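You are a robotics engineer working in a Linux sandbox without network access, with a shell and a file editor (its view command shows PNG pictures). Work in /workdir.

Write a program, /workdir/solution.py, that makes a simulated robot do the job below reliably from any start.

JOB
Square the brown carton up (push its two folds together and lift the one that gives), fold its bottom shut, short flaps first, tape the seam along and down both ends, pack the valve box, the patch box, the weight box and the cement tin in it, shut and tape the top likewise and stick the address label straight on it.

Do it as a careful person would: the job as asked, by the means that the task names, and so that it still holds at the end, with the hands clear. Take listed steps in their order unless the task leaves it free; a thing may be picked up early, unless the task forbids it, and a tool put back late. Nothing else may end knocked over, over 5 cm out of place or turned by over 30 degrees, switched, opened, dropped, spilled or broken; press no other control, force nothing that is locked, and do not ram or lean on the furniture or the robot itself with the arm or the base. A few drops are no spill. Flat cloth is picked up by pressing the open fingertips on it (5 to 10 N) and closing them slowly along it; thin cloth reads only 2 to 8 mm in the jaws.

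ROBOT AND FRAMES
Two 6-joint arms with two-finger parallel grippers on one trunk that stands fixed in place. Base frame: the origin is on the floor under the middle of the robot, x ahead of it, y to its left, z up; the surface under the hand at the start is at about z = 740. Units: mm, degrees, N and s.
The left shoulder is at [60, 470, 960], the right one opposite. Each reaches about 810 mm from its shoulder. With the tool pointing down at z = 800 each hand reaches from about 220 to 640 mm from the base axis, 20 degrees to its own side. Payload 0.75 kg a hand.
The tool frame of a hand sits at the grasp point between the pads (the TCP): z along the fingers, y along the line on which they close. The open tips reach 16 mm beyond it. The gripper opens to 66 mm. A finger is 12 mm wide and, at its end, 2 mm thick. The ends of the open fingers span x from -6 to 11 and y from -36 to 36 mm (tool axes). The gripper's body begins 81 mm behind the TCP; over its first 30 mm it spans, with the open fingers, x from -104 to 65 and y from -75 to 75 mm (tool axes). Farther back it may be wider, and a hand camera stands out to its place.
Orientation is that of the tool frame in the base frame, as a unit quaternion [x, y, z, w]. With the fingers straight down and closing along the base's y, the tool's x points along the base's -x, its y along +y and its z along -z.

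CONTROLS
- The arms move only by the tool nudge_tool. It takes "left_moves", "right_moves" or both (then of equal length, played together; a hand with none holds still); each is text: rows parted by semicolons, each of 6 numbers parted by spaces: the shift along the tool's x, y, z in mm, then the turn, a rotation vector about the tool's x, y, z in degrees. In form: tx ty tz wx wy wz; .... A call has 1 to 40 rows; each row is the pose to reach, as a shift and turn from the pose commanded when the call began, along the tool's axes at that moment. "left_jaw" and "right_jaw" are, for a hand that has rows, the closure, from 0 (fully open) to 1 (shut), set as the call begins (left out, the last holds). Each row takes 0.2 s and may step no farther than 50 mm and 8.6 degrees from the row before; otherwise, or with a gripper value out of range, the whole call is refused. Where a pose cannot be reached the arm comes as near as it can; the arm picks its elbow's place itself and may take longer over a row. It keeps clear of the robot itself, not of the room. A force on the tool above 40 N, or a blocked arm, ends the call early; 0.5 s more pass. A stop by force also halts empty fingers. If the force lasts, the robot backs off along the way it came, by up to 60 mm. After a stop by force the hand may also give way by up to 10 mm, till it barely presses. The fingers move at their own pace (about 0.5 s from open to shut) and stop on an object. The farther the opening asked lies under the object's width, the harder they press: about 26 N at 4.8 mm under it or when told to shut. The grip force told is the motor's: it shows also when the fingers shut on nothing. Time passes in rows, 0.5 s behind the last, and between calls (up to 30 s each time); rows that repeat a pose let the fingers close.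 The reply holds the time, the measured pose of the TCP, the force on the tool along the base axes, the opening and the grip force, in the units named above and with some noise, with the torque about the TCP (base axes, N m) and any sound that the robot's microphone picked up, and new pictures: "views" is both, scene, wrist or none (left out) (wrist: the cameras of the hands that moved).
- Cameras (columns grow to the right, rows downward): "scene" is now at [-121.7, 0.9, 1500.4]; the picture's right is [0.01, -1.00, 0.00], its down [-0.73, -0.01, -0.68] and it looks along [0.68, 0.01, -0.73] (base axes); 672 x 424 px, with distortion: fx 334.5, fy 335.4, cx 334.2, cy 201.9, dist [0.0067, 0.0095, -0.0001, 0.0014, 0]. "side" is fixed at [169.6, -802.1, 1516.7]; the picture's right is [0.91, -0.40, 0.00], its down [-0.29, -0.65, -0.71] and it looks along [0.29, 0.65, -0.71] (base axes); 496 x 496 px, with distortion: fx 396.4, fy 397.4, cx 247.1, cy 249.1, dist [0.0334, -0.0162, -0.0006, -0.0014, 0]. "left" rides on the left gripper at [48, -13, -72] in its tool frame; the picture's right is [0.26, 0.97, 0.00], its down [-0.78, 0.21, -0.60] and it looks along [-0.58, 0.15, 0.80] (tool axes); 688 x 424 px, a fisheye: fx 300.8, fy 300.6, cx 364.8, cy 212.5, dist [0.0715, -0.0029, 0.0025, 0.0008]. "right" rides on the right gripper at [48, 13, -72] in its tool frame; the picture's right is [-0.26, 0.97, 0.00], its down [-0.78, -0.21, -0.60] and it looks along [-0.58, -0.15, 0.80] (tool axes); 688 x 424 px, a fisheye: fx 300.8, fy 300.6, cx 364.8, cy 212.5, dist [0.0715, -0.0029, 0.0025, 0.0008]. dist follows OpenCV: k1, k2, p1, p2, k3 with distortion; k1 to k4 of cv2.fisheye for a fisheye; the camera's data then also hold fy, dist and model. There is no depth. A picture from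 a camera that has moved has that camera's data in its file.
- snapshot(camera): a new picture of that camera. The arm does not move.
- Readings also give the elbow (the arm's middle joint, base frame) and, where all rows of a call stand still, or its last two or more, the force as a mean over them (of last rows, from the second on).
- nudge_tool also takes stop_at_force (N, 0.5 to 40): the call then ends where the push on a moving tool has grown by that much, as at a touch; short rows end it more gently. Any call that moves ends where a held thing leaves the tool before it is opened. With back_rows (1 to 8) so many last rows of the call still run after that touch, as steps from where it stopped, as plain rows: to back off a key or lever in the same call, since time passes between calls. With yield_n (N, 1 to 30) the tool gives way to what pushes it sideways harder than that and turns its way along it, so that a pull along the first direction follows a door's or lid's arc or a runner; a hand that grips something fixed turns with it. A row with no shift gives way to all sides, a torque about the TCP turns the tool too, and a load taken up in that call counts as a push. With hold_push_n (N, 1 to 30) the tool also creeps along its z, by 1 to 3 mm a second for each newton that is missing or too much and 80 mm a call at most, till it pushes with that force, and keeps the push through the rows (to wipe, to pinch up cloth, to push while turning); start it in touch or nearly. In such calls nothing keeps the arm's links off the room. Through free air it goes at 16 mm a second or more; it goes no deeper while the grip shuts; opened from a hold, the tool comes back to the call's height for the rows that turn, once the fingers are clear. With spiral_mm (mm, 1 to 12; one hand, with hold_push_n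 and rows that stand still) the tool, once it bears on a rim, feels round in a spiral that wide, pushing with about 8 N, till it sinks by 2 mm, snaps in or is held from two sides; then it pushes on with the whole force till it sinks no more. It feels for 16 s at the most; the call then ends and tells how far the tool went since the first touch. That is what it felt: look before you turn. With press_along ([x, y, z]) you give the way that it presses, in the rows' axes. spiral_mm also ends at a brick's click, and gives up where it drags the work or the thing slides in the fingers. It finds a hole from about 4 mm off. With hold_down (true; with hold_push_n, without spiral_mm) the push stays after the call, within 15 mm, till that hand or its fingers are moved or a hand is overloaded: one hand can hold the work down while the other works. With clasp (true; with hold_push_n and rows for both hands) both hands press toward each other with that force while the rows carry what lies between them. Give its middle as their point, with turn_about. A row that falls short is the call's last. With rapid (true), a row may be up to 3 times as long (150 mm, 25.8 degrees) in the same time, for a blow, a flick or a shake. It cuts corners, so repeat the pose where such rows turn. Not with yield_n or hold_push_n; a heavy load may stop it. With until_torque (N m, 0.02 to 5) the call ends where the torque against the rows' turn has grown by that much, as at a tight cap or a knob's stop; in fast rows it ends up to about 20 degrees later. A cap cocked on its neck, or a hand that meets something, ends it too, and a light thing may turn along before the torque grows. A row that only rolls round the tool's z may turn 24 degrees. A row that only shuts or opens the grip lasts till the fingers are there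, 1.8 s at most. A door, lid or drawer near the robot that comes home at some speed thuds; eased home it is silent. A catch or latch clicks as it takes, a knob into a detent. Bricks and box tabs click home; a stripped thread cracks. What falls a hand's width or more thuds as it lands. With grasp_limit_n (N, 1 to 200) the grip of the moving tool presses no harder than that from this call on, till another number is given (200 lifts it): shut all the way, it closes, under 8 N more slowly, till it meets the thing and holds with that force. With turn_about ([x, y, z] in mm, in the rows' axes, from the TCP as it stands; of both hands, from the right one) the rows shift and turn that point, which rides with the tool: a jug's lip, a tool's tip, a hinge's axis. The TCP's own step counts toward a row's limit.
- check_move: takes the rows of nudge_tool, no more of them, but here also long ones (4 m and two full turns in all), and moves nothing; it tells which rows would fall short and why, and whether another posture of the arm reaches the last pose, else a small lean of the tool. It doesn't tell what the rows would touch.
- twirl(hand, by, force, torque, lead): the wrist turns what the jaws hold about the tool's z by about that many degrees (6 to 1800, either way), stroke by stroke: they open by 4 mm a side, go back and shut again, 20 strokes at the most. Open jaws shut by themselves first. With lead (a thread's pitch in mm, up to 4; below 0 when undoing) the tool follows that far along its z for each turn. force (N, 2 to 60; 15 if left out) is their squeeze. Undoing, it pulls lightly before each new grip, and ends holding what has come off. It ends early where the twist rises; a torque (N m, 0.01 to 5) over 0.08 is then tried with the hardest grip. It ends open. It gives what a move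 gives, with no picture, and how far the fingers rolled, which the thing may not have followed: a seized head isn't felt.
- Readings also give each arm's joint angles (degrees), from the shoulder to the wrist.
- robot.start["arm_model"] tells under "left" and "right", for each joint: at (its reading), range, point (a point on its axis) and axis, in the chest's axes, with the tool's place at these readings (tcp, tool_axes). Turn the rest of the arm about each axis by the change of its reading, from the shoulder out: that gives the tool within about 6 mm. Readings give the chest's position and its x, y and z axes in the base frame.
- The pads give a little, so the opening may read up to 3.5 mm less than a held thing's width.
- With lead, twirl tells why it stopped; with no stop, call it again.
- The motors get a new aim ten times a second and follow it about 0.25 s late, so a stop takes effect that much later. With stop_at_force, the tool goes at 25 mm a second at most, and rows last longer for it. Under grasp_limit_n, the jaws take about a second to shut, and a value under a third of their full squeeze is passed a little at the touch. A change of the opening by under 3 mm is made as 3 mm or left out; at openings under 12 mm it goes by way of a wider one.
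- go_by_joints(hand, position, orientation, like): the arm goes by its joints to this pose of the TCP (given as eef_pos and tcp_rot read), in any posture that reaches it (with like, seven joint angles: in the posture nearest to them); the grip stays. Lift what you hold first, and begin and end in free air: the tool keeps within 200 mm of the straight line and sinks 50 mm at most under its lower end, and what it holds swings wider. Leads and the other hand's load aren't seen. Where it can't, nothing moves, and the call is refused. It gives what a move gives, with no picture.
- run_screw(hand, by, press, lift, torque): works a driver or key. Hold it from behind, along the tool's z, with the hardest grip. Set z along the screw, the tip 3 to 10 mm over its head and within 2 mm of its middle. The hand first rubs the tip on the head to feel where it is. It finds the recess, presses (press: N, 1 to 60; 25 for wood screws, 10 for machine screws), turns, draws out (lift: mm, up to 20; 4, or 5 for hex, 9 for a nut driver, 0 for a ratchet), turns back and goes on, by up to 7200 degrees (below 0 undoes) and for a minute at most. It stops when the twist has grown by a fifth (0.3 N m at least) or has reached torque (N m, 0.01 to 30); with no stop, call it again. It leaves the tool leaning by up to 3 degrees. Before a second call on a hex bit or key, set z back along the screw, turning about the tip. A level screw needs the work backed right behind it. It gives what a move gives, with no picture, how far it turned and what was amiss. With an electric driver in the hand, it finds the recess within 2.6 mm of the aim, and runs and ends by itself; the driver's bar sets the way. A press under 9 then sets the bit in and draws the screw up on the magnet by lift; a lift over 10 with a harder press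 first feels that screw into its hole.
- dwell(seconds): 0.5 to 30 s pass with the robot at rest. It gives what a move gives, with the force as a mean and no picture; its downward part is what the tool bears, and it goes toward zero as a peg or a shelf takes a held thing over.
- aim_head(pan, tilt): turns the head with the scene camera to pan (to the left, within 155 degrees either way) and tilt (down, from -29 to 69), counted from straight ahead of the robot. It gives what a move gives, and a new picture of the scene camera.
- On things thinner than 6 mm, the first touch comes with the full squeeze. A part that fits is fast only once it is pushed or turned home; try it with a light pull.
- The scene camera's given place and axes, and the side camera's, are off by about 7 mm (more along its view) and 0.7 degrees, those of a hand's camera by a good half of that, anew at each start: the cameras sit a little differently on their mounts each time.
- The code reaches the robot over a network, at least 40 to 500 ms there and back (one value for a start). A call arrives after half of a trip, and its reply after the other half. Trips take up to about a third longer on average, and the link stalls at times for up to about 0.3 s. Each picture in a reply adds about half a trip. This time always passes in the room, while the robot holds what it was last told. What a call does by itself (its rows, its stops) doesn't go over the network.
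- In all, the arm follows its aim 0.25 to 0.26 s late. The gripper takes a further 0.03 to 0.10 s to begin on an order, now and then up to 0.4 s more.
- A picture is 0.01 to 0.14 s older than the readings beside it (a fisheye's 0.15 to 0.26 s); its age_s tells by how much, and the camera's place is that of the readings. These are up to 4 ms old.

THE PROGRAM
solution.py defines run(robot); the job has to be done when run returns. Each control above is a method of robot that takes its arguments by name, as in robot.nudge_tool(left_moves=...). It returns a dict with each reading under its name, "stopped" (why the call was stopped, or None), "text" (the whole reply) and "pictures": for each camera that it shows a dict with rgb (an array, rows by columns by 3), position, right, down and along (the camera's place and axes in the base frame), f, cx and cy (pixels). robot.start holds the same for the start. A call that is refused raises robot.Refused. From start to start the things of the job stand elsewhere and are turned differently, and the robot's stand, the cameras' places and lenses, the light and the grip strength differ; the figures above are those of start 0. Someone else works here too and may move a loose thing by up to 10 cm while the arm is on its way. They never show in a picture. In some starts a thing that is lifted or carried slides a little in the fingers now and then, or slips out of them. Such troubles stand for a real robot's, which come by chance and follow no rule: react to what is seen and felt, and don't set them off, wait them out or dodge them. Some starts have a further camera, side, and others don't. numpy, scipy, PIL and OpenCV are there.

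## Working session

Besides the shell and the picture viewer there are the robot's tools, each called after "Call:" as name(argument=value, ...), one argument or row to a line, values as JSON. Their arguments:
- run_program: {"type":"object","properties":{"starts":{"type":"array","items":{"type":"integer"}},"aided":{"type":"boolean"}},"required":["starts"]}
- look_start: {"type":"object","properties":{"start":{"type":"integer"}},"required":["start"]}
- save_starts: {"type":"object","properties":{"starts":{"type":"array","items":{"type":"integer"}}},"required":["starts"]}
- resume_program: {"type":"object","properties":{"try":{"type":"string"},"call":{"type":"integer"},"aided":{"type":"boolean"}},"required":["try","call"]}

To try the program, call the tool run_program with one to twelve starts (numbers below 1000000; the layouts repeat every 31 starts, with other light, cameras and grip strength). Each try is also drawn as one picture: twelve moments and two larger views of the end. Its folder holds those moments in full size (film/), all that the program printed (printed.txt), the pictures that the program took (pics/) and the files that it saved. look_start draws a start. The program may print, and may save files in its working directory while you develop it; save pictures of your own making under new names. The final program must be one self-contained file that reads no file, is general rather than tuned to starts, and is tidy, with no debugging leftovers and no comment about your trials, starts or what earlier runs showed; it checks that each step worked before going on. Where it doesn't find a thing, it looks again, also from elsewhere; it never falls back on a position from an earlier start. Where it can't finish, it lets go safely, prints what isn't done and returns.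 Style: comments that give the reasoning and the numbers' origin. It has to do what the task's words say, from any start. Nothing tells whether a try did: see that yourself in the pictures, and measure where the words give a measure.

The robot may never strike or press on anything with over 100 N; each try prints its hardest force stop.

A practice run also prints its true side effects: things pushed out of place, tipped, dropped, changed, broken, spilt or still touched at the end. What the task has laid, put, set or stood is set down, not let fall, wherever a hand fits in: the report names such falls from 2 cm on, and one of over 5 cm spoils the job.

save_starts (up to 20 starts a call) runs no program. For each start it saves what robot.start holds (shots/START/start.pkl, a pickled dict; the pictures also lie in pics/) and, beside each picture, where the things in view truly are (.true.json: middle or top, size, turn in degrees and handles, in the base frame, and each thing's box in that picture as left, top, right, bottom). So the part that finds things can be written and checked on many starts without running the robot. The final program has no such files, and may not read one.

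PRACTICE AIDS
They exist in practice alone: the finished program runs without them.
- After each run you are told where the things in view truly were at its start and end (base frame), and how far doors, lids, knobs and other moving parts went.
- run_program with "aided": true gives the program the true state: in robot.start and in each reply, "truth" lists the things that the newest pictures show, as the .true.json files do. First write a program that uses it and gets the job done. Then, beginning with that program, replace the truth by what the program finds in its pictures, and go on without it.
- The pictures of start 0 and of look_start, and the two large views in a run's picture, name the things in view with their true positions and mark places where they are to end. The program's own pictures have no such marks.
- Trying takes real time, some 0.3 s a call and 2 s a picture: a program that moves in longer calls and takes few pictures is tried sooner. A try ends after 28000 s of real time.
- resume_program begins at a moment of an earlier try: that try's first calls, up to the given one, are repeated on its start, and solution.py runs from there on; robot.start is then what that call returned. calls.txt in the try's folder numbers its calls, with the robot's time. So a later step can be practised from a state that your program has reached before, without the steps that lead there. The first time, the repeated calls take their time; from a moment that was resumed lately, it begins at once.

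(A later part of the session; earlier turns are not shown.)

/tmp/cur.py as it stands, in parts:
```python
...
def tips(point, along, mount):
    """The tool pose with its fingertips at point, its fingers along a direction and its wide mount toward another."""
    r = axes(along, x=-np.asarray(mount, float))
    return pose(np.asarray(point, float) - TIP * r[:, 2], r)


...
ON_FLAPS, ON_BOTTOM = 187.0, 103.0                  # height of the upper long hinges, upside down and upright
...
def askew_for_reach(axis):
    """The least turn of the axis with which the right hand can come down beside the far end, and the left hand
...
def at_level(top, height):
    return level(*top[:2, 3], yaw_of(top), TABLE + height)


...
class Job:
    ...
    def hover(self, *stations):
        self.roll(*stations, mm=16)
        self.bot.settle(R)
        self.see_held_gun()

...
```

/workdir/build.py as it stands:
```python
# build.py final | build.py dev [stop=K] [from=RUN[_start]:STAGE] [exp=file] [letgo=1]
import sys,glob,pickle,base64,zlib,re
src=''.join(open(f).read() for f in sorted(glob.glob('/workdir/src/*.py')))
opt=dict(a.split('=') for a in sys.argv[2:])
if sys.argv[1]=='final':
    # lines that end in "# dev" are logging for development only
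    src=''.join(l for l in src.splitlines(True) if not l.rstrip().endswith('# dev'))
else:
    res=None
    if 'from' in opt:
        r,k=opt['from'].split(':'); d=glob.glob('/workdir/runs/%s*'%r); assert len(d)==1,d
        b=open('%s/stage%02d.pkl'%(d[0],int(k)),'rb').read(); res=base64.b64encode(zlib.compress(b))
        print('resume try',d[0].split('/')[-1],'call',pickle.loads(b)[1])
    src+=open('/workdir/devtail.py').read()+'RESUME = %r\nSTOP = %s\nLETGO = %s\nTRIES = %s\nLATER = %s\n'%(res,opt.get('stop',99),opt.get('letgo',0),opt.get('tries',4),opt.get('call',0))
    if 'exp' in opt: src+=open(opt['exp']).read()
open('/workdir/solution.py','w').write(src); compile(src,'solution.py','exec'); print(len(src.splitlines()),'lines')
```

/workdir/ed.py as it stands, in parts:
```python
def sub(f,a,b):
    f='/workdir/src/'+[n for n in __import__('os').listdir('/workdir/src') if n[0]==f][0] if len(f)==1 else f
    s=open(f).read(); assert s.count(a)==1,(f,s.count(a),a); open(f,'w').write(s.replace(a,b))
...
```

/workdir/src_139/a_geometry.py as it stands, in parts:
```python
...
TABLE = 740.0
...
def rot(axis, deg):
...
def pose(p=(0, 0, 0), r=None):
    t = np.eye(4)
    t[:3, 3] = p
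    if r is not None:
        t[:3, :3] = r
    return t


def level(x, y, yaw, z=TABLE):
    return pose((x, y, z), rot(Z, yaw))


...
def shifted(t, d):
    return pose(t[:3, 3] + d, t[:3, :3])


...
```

```bash
cd /workdir && ls src && wc -l src/* && grep -n "def slide_to" -A75 src/*.py | head -150
```

```text
a_geometry.py
b_view.py
c_robot.py
d_things.py
e_room.py
f_moves.py
g_job.py
h_job.py
   243 src/a_geometry.py
   293 src/b_view.py
   308 src/c_robot.py
   209 src/d_things.py
   247 src/e_room.py
   309 src/f_moves.py
   624 src/g_job.py
   499 src/h_job.py
  2732 total
src/h_job.py:314:    def slide_to(self, spot, flaps):
src/h_job.py-315-        """Slides the standing carton over the bench."""
src/h_job.py-316-        height = self.top[2, 3] - TABLE
src/h_job.py-317-        goal = at_level(spot, height)
src/h_job.py-318-        for slides in range(5):
src/h_job.py-319-            self.bot.clear_off(L, R)
src/h_job.py-320-            self.see_standing(flaps, doubt=1)
src/h_job.py-321-            far, turn = gap(self.top, goal)
src/h_job.py-322-            if far < 14 + 5 * slides and turn < 4 + slides:
src/h_job.py-323-                return
src/h_job.py-324-            route = sliding(self.top, goal) if far > (19 if slides else 50) else [self.top, goal]
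src/h_job.py-325-            # Hands that come askew turn the carton as they clasp it.
src/h_job.py-326-            route = [axis @ askew_for_reach(axis) for axis in (at_level(frame, height - 24) for frame in route)]
src/h_job.py-327-            self.clasp(shoving, [(axis,) for axis in chain(route, 40, 10)], {L: 0, R: OPEN})
src/h_job.py-328-            self.note_standing(goal, FLAP * cos(flaps[0]))
src/h_job.py-329-        raise Trouble("the carton won't slide to its place")
src/h_job.py-330-
src/h_job.py-331-    def see_roll(self):
src/h_job.py-332-        """By how many degrees the taped carton is still to be turned over."""
src/h_job.py-333-        self.bot.clear_off(L, R)
src/h_job.py-334-        view, down, up = self.bot.see(), at_level(self.top, ON_FLAPS), at_level(self.top, ON_BOTTOM)
src/h_job.py-335-        fits = {180: self.fit_standing(view, down, [SHUT], 2), 0: self.fit_standing(view, up, [UPRIGHT], 2),
src/h_job.py-336-                90: locate(view, half_turned_model, [(*up[:2, 3], yaw_of(up))], (108, 108), 30, (8, 8, 3))}
src/h_job.py-337-        # Both ways up have much the same outline, so the light on the upper end has a say.
src/h_job.py-338-        even = looks_shut(view, level(*fits[0][0][:3], down[2, 3]))
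src/h_job.py-339-        log("turned", even, {k: (f[0][:3], round(f[1], 2)) for k, f in fits.items()})  # dev
src/h_job.py-340-        roll = max(fits, key=lambda roll: fits[roll][1] - 0.08 * (roll == (0 if even else 180)))
src/h_job.py-341-        self.note_standing(level(*fits[roll][0][:3], (down if roll else up)[2, 3]) @ pose(24 * X * (roll == 90)), FLAP * (roll == 0))
src/h_job.py-342-        return roll
src/h_job.py-343-
src/h_job.py-344-    def turn_over(self):
src/h_job.py-345-        roll = self.see_roll() if self.again else 180
src/h_job.py-346-        if roll == 180:
src/h_job.py-347-            self.slide_to(self.packing_spot, SHUT)
src/h_job.py-348-        if roll:
src/h_job.py-349-            # With the tips far apart, only one of them would bear if the hand is a degree askew.
src/h_job.py-350-            self.clasp(turning, turning_steps(self.top, roll), {L: 0, R: 26})
src/h_job.py-351-            if self.see_roll():
src/h_job.py-352-                raise Trouble("the carton hasn't turned over")
src/h_job.py-353-
src/h_job.py-354-    # ------------------------------------------------------------ packing
src/h_job.py-355-
src/h_job.py-356-    def pack(self, name):
src/h_job.py-357-        bot = self.bot
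src/h_job.py-358-        if name not in self.goods:
src/h_job.py-359-            return
src/h_job.py-360-        self.slide_to(self.packing_spot, UPRIGHT)
src/h_job.py-361-        # A good that has slipped or been moved may first need a better place, and the carton out of the way for that.
src/h_job.py-362-        if not self.packing(self.goods[name], self.top):
src/h_job.py-363-            if not self.parking(self.goods[name], self.top, False):
src/h_job.py-364-                self.slide_back()
src/h_job.py-365-            self.rearrange(lambda good: good.name == name, self.top)
src/h_job.py-366-            self.slide_to(self.packing_spot, UPRIGHT)
src/h_job.py-367-        top = self.take(name, lambda good: self.packing(good, self.top))
src/h_job.py-368-        path = packing_path(top, *self.carried[:2])
src/h_job.py-369-        bot.travel(L, path)
src/h_job.py-370-        bot.settle(L)
src/h_job.py-371-        # The hand has 15 mm to spare between the long flaps. If it lands on the edge of one, it tries to either side.
src/h_job.py-372-        for inward in (0, 9, -9):
src/h_job.py-373-            above, tool = (shifted(p, -inward * np.sign(SLOTS[name][0]) * top[:3, 0]) for p in path[1:])
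src/h_job.py-374-            bot.move({L: [above, shifted(tool, 25 * Z)]}, mm=14)
src/h_job.py-375-            log("lowered", inward, "lag %.1f" % bot.arm[L].lag(-Z), bot.arm[L].force)  # dev
src/h_job.py-376-            if bot.arm[L].lag(-Z) < 8:
src/h_job.py-377-                break
src/h_job.py-378-        else:
src/h_job.py-379-            raise Trouble("the hand doesn't fit between the flaps")
src/h_job.py-380-        bot.settle(L)
src/h_job.py-381-        bot.move({L: shifted(tool, -2 * Z)}, mm=6, rest=1)
src/h_job.py-382-        rep("put", [L])  # dev
src/h_job.py-383-        self.release()
src/h_job.py-384-        bot.move({L: [above, path[0]]}, mm=16)
src/h_job.py-385-        self.see_good(name)
src/h_job.py-386-        if name in self.goods:
src/h_job.py-387-            raise Trouble(f"the {name} isn't in the carton")
src/h_job.py-388-
src/h_job.py-389-    def slide_back(self):
```

```bash
cd /workdir && grep -n "askew_for_reach\|taping_spot\|slide_to\|slide_back\|-150, 5, 150\|(-140, 38" src/*.py; cat ed.py; cat dryall.sh
```

```text
src/f_moves.py:196:def askew_for_reach(axis):
src/g_job.py:25:        self.squaring_spot = self.taping_spot = self.packing_spot = self.sweep = None
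src/g_job.py:41:                + [("slide the carton back", self.slide_back)] + shutting("top")
src/g_job.py:143:        return margin if margin < 0 else min(margin, self.margin({R: standing_path(lying, self.taping_spot)}, names))
src/g_job.py:166:        self.taping_spot = level(max(378, front + 95), -182, 40, TABLE + ON_FLAPS)
src/g_job.py:184:        balls += [carton_balls(blend(self.taping_spot, shifted(self.packing_spot, 84 * Z), s), ON_FLAPS, 0) for s in (0, 0.5, 1)]
src/g_job.py:462:        standing, lying = self.fit_standing(view, self.taping_spot, [UPRIGHT], 2)[1], self.fit_lying(view, [0])[1]
src/g_job.py:473:        self.top = self.taping_spot
src/g_job.py:485:        path = standing_path(self.top, self.taping_spot)
src/g_job.py:495:        self.note_standing(self.taping_spot, FLAP)
src/g_job.py:529:        if (np.any(gap(self.top, self.taping_spot) > vec(30, 10)) or abs(self.top[1, 3] - self.taping_spot[1, 3]) > 17
src/g_job.py:531:            self.slide_to(self.taping_spot, flaps)
src/h_job.py:230:        self.hover((-150, 5, 150), (-140, 38, 115), (-113, 35, 90))
src/h_job.py:310:            self.clasp(truing, [(axis, twist, askew_for_reach(axis)) for twist in [self.skew] + [past] * 25 + [0]], {L: OPEN, R: 0})
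src/h_job.py:314:    def slide_to(self, spot, flaps):
src/h_job.py:326:            route = [axis @ askew_for_reach(axis) for axis in (at_level(frame, height - 24) for frame in route)]
src/h_job.py:347:            self.slide_to(self.packing_spot, SHUT)
src/h_job.py:360:        self.slide_to(self.packing_spot, UPRIGHT)
src/h_job.py:364:                self.slide_back()
src/h_job.py:366:            self.slide_to(self.packing_spot, UPRIGHT)
src/h_job.py:389:    def slide_back(self):
src/h_job.py:391:        self.taping_spot = at_level(shifted(self.taping_spot, max(0, 400 - self.taping_spot[0, 3]) * X), ON_BOTTOM)
src/h_job.py:392:        self.slide_to(self.taping_spot, UPRIGHT)
def sub(f,a,b):
    f='/workdir/src/'+[n for n in __import__('os').listdir('/workdir/src') if n[0]==f][0] if len(f)==1 else f
    s=open(f).read(); assert s.count(a)==1,(f,s.count(a),a); open(f,'w').write(s.replace(a,b))
def cut(f,a,b,new):
    f='/workdir/src/'+[n for n in __import__('os').listdir('/workdir/src') if n[0]==f][0] if len(f)==1 else f
    s=open(f).read(); assert s.count(a)==1,(f,s.count(a),a); i=s.index(a); j=s.index(b,i+1) if b else len(s); open(f,'w').write(s[:i]+new+s[j:])
#!/bin/bash
cd /workdir
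python3 dry.py $1 $(seq 0 15) > /tmp/d1.txt 2>&1 & python3 dry.py $1 $(seq 16 30) > /tmp/d2.txt 2>&1; wait
cat /tmp/d1.txt /tmp/d2.txt | sed "s/(look: [^)]*) //" > /tmp/d.txt
grep -v calls /tmp/d.txt | sed 's/, [0-9]*)/)/g' | sort | uniq -c | sort -rn | cut -c1-200 | head -${2:-20}
grep calls /tmp/d.txt | sed 's/.*worst//; s/ [0-9]*s$//' | sort | uniq -c | sort -k2 | head -8
```

```bash
cd /workdir && sed -n 150,235p src/f_moves.py; sed -n 155,200p src/g_job.py; sed -n 495,560p src/g_job.py; sed -n 215,245p src/h_job.py; sed -n 386,400p src/h_job.py
```

```text
def on_fallen_gun(gun, along, slant, facing):
    """facing: whether the tool's y is the gun's (1) or against it (-1)."""
    return pose(at(gun, (along, 33, 0)) - 5 * Z, axes(lean(slant, gun[:3, 0]), facing * gun[:3, 1]))


def pulling(gun, home, slant, facing):
    """Slides a fallen gun some way toward its place."""
    tool, way = on_fallen_gun(gun, -184, slant, facing), at(home, GUN_CENTRE) - at(gun, GUN_CENTRE)
    return [backed(tool, 110), tool, shifted(tool, min(100, norm(way)) * unit(way))]


def fetching(gun, home, along, slant, facing, extra_turn):
    """A fallen gun is taken by its handle's tail, so that it swings down to hang. It can then be turned about the
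    plumb line and be laid down with the right side up: the hand slants, which leaves the nose ahead, and sinks round it.
    extra_turn: 0, or 360 to turn the other way round."""
    tool, reach = on_fallen_gun(gun, along, slant, facing), 10 - along
    nose = at(home, (10, 33, 0))
    arc = [pose(nose + reach * (Z * sin(a) - home[:3, 0] * cos(a)) - (5 + 17 * sin(a)) * Z, axes(lean(tilt, home[:3, 0]), facing * home[:3, 1]))
           for a, tilt in zip((76, 65, 50, 35, 20, 10, 0), (35, 35, 30, 25, 20, 15, 10))]
    up, over = shifted(tool, (reach + 40) * Z), shifted(arc[0], 60 * Z)
    turn = wrap(yaw_of(home) + 90 - math.degrees(math.atan2(gun[1, 1], gun[0, 1])), 360)
    turn -= math.copysign(extra_turn, turn)
    swing = [pose(blend(up, over, s)[:3, 3], rot(Z, s * turn) @ up[:3, :3]) for s in np.linspace(0, 1, 9)]
    return [backed(tool, 110), tool] + swing + [over] + arc


def shoving(axis, out):
    """Both hands against the end walls; low down, they come more from above so as to stay over the robot's stand."""
    low = np.interp(axis[2, 3] - TABLE, (80, 160), (1, 0))
    return {L: axis @ tips((HALF_LONG + 3 + out) * Y, lean(78 - 21 * low, -Y), X),
            R: axis @ tips(-(HALF_LONG + 3 + out) * Y, lean(78 - 12 * low, Y), Z)}


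def sliding(start, goal):
    """The tips can't hold the full carton sideways: it only goes within some 15 degrees of its seam, which the arms
    can turn from 8 to 40 degrees. A way across that takes two legs; they meet toward the cleared middle of the bench."""
    way, sides = (goal - start)[:3, 3], np.array([rot(Z, heading) @ Y for heading in (-7, 55)])
    shares = np.linalg.solve(sides[:, :2].T, way[:2])
    route = [start]
    for leg in [way] if shares.prod() >= 0 else sorted(shares[:, None] * sides, key=lambda leg: abs(start[1, 3] + leg[1] + 120)):
        here, heading = route[-1][:3, 3], np.clip(wrap(math.degrees(math.atan2(-leg[0], leg[1])), 180), 8, 40)
        route += [level(*spot[:2], heading, here[2]) for spot in (here, here + leg)]
    return route + [goal]


def askew_for_reach(axis):
    """The least turn of the axis with which the right hand can come down beside the far end, and the left hand
    stays clear of the robot's stand."""
    for turn in range(0, -21, -2):
        tools = shoving(axis @ pose(r=rot(Z, turn)), 18)
        if ease(R, [shifted(tools[R], 70 * Z), tools[R]]) > 2.5 and STAND.clearance(hand_balls(L, [tools[L]], 0)) > 10:
            break
    return pose(r=rot(Z, turn))


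def truing(axis, twist, askew, out):
    """The left hand's two tips lie across an end wall and twist it; the right hand holds against them."""
    end = (HALF_LONG + 3 + out) * Y
    return {L: axis @ pose(end, rot(Z, twist)) @ tips((0, 0, 0), lean(78, -Y), Z),
            R: axis @ pose(-end) @ askew @ tips((0, 0, 0), lean(78, Y), Z)}


def turning(axis, roll, out):
    """Both hands roll with the carton, as in a lathe; the left's mount swings over the top, clear of bench and stand.
    Fingertips that slant by more than some 12 degrees are slippery, so both come nearly square.
    The right hand tips over its two as it rolls, so that it comes a little from above both before and after."""
    return {L: axis @ tips((HALF_LONG + 3 + out) * Y, lean(80, -Y), rot(Y, roll - 145) @ X),
            R: axis @ pose(r=rot(Y, roll)) @ tips(-(HALF_LONG + 3 + out) * Y, lean(90 - 8 * cos(roll), Y), Z)}


def at_level(top, height):
    return level(*top[:2, 3], yaw_of(top), TABLE + height)


def turning_steps(top, first=180):
    """The axis lies 75 mm from the carton's bottom, which keeps the turning hand off the bench before and after."""
    steps = [(115 if first == 180 else 88, first)] + [(190, roll) for roll in range(first, -1, -15)] + [(88, 0), (73, 0)]
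    return [(at_level(top, height), roll) for height, roll in steps]


def standing_path(lying, standing):
    """The right hand takes the upper long flap's edge and tips the carton up over its far lower edge, then turns it.
    At first it points a little down, to stay over the robot's own stand."""
    yaw, path = math.degrees(math.atan2(-lying[0, 1], lying[1, 1])), []
    for share in np.linspace(0, 1, 21):
                if norm(shift) > 8:
                    squeeze = max(0, 10 - self.room.clearance(np.vstack(balls), only=names))
                    options.append((np.linalg.norm(balls[-1][:, :3] - goal, axis=1).mean() + 2 * squeeze, point, shift, frames))
        for _, point, shift, frames in sorted(options, key=lambda o: o[0]):
            if self.margin({R: [on_flat(point, 60), on_flat(point, 0), on_flat(point + shift, 0)]}) > 6:
                return point, shift, frames
        raise Trouble("the flat carton is out of reach")

    def plan(self):
        """Chooses where the carton is squared up, and notes all the room that the work will take."""
        front = self.room.front
        self.taping_spot = level(max(378, front + 95), -182, 40, TABLE + ON_FLAPS)
        self.packing_spot = level(max(345, front + 80), -55, 18, TABLE + ON_BOTTOM)
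        spots = grid(np.arange(max(365, front + 70), 450, 15), np.arange(-96, 110, 12), (0, 10, -10))
        best = 0
        for spot in sorted(spots, key=lambda s: norm((s - (385, -60, 5)) * (1, 0.6, 3))):
            margin = self.squaring_margin(level(*spot))
            if margin > best:
                best, self.squaring_spot = margin, level(*spot)
            if best > 14:
                break
        if best < 4:
            raise Trouble("no room to square the carton up")
        frames = [self.flat]
        for _ in range(6):
            if gap(frames[-1], self.squaring_spot)[0] > 10 or gap(frames[-1], self.squaring_spot)[1] > 3:
                frames += self.next_drag(frames[-1])[2]
        balls = [flat_balls(frame) for frame in frames]
        balls += [hand_balls(hand, chain(path, 20, 10)) for hand, path in squaring_paths(self.squaring_spot).items()]
        balls += [carton_balls(blend(self.taping_spot, shifted(self.packing_spot, 84 * Z), s), ON_FLAPS, 0) for s in (0, 0.5, 1)]
        balls += [hand_balls(L, [turning(*step, 18)[L] for step in turning_steps(self.packing_spot)], 0)]
        balls = np.vstack(balls)
        self.sweep = balls[balls[:, 2] - balls[:, 3] < TABLE + 70]
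        log("plan", self.squaring_spot[:2, 3], round(yaw_of(self.squaring_spot)), "margin %.0f" % best, "front", front, self.room.left, np.array(gap(frames[-1], self.squaring_spot)), "touch %.0f" % self.room.clearance(np.vstack([flat_balls(f) for f in frames]), only=FIXED), len(frames))  # dev

    # ------------------------------------------------------------ the goods

    def in_the_way(self, good):
        return good_solid(good).clearance(self.sweep) < 12

    def awkward(self, good):
        """Whether the good is easier to take now than it will be when it is to be packed."""
        holds = self.holds(good)
        return holds and not self.packing(good, self.packing_spot, min(8, holds[0][0] - 3))

    def holds(self, good, top=None, gone=(), cramped=False):
        self.note_standing(self.taping_spot, FLAP)

    def note_standing(self, top, above):
        self.top = top
        self.room.solids["carton"] = [carton_solid(top, above)]

    def fit_standing(self, view, top, guesses, doubt):
        """guesses: for the upper flaps. The greater the doubt (0 to 2), the farther round top the carton is sought."""
        reach, turn = ((18, 6), (42, 15), (108, 30))[doubt]
        # Once it is taped, it stays square.
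        skews = ((0,), (0, -12), (0, -15, -30))[doubt * (self.gun_home is None)]
        guesses = [(*top[:2, 3], yaw_of(top), skew, *flaps) for flaps in guesses for skew in skews]
        return locate(view, standing_model(top[2, 3] - TABLE), guesses, (reach, reach), turn, (8, 8, 3, 3, 8, 8, 8, 8))

    def see_standing(self, *guesses, doubt=None):
        """Finds the standing carton again. Returns the angles of its upper flaps."""
        view = self.bot.see()
        x, support = self.fit_standing(view, self.top, guesses, 2 * bool(self.again) if doubt is None else doubt)
        log("standing", x, "%.2f" % support, carton_words())  # dev
        if support < 0.4 and doubt != 2:
            return self.see_standing(*guesses, doubt=2)
        if support < 0.4:
            raise Trouble("the carton isn't seen standing")
        top = level(*x[:3], self.top[2, 3])
        self.skew, self.shut = x[3], looks_shut(view, top)
        flaps = vec(*SHUT) if self.shut else x[4:]
        self.note_standing(top, FLAP * cos(np.abs(flaps).min()))
        return flaps

    def see_flaps(self, *guesses, doubt=None):
        """As see_standing, with the hands clear. A carton that is off its place for folding and taping is put there;
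        both arms reach across it, so there is little play to either side. After trouble, more reach is asked for."""
        self.bot.clear_off(L, R)
        flaps = self.see_standing(*guesses or (UPRIGHT, *HALF_FOLDED, SHUT), doubt=doubt)
        if (np.any(gap(self.top, self.taping_spot) > vec(30, 10)) or abs(self.top[1, 3] - self.taping_spot[1, 3]) > 17
                or shutting_ease(self.top) < 4 + 2 * self.again):
            self.slide_to(self.taping_spot, flaps)
        return flaps

    # ------------------------------------------------------------ folding

    def fold_short(self):
        """Both short flaps at once, so that the pushes cancel; far past level and held there, as they spring back."""
        bot = self.bot
        if self.again:
            self.see_flaps()
        if self.top[2, 3] > TABLE + ON_BOTTOM + 1:
            self.true_up()
        arcs = {hand: [pushing_short(self.top, hand, angle) for angle in range(0, 121, 10)] for hand in (L, R)}
        for hand in (L, R):
            bot.travel(hand, [pushing_short(self.top, hand, 0, 40)] + arcs[hand])
        bot.grip({L: OPEN, R: OPEN}, 1)
        bot.settle(L, R)
        bot.move(arcs, mm=8)
        kt("short"); rep()  # dev
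        bot.call("dwell", seconds=10)
        bot.move({hand: [pushing_short(self.top, hand, angle, off) for angle, off in ((100, 4), (80, 6), (50, 15), (20, 50))]
                  for hand in (L, R)}, mm=15)
        bot.clear_off(L, R)
        if self.see_standing(HALF_FOLDED[0])[:2].min() < 45:
            raise Trouble("the short flaps don't stay folded")

    def fold_long(self, begun=False):
        """The short flaps have to be level, or the long ones jam on them: the right fingers wedge them down.
        That is no longer needed once the far flap leans over them."""
        far = 0
            else:
                self.fold_long(begun=True)
        self.bot.move({L: holding_seam(self.top, -55)}, mm=8)

    def lay_tape(self):
        bot = self.bot
        if self.again:
            self.put_gun_back()
        bot.clear_off(R)
        self.hold_for_taping()
        top = self.top = at_level(self.see_far_end()[1], self.top[2, 3] - TABLE)
        self.take_gun()
        bot.travel(R, taping_path(top, self.hold), 1)
        self.see_held_gun()
        self.tape_wall(-1, self.at_far_end, TAPE_HEIGHTS[::-1])
        self.hover((-150, 5, 150), (-140, 38, 115), (-113, 35, 90))
        for height in range(14, -10, -2):
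            if self.roll((-113, height, 90), mm=4) or self.overpressed(-Z):
                break
        height -= 4
        self.tape_along(height, (-113, -95, -35))
        # The roller holds the flaps while the left hand changes over.
        bot.shift({L: 110 * Z}, mm=15)
        bot.grip({L: 0}, 1)
        bot.travel(L, [holding_aside(top, 50), holding_aside(top, -40)])
        bot.move({L: holding_aside(top, -40)}, mm=8)
        self.tape_along(height, (35, 110))
        self.roll((120, 30, 85), (146, 20, 55), mm=12)
        self.tape_wall(1, self.at_near_end, TAPE_HEIGHTS)
        kt("taped")  # dev
        # Drawn away from the carton, the tape parts at the blade.
        if name in self.goods:
            raise Trouble(f"the {name} isn't in the carton")

    def slide_back(self):
        """The flaps are lower now, so the hand that folds them needs more room from the robot's own stand."""
        self.taping_spot = at_level(shifted(self.taping_spot, max(0, 400 - self.taping_spot[0, 3]) * X), ON_BOTTOM)
        self.slide_to(self.taping_spot, UPRIGHT)

    # ------------------------------------------------------------ the label

    def see_label(self):
        label = find_label(self.bot.see(), FEEDER_TOP, LABEL_WHITE, 0, lambda p: p[0] > 400 and on_bench(p))
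        if label is None:
            raise Trouble("the label isn't seen on its feeder")
        log("label", label[:2, 3], round(yaw_of(label), 1))  # dev
```

```bash
cd /workdir && python3 - <<'EOF'
from ed import *
sub('f','''            break
    return pose(r=rot(Z, turn))
''','''            break
    return turn
''')
sub('f','''R: axis @ pose(-end) @ askew @ tips(''','''R: axis @ pose(-end, rot(Z, askew)) @ tips(''')
sub('h','''            # Hands that come askew turn the carton as they clasp it.
            route = [axis @ askew_for_reach(axis) for axis in (at_level(frame, height - 24) for frame in route)]
''','''            route = [at_level(frame, height - 24) for frame in route]
            # Hands that had to come askew stay so: the carton would follow them if they turned back.
            askews = np.minimum.accumulate([askew_for_reach(axis) for axis in route])
            route = [axis @ pose(r=rot(Z, askew)) for axis, askew in zip(route, askews)]
''')
sub('h','self.hover((-150, 5, 150), (-140, 38, 115), (-113, 35, 90))','self.hover((-148, -4, 140), (-146, 10, 115), (-136, 38, 100), (-113, 35, 90))')
sub('g','''        self.taping_spot = level(max(378, front + 95), -182, 40, TABLE + ON_FLAPS)
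''','''        # Both ends are in reach with the seam at 40 degrees; folding turns the empty carton a little further.
        self.taping_spot = level(max(378, front + 95), -182, 38.5, TABLE + ON_FLAPS)
''')
sub('h','''        self.taping_spot = at_level(shifted(self.taping_spot, max(0, 400 - self.taping_spot[0, 3]) * X), ON_BOTTOM)
''','''        self.taping_spot = level(max(400, self.taping_spot[0, 3]), self.taping_spot[1, 3], 40, TABLE + ON_BOTTOM)
''')
EOF
grep -n "def pose" -A12 src/a_geometry.py; python3 build.py dev tries=6 letgo=1 && time ./dryall.sh
```

```text
72:def pose(p=(0, 0, 0), r=None):
73-    t = np.eye(4)
74-    t[:3, 3] = p
75-    if r is not None:
76-        t[:3, :3] = r
77-    return t
78-
79-
80-def level(x, y, yaw, z=TABLE):
81-    return pose((x, y, z), rot(Z, yaw))
82-
83-
84-def yaw_of(t):
2852 lines
      7 Trying again, as a finger has landed on the valve box.
      6 again: no room to square the carton up [('make_room'), ('plan')]
      5 Trying again, as no room to square the carton up.
      4 again: a finger has landed on the valve box [('pack'), ('take')]
      3 again: a finger has landed on the valve box [('make_room'), ('rearrange'), ('take')]
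      3 again: a finger has landed on the cement tin [('make_room'), ('rearrange'), ('take')]
      3 Trying again, as a finger has landed on the weight box.
      3 Trying again, as a finger has landed on the cement tin.
      2 again: a finger has landed on the weight box [('make_room'), ('rearrange'), ('take')]
      1 again: a finger has landed on the weight box [('pack'), ('take')]
      1 again: a finger has landed on the patch box [('make_room'), ('rearrange'), ('take')]
      1 Trying again, as a finger has landed on the patch box.
      1 8 FAILED make room no room to square the carton up
     28  (0, 'left', ['fold_long', 'move'])
      2  (2, 'left', ['fold_long', 'move'])
      1  (36, 'left', ['<lambda>', 'back_off'])
real	3m29.192s
user	6m49.624s
sys	0m1.382s
```

```bash
cd /workdir && python3 build.py final && python3 lint.py; cp solution.py final_141.py; rm -rf src_141; cp -r src src_141; wc solution.py
```

```text
2681 lines
  2681  17994 133660 solution.py
```

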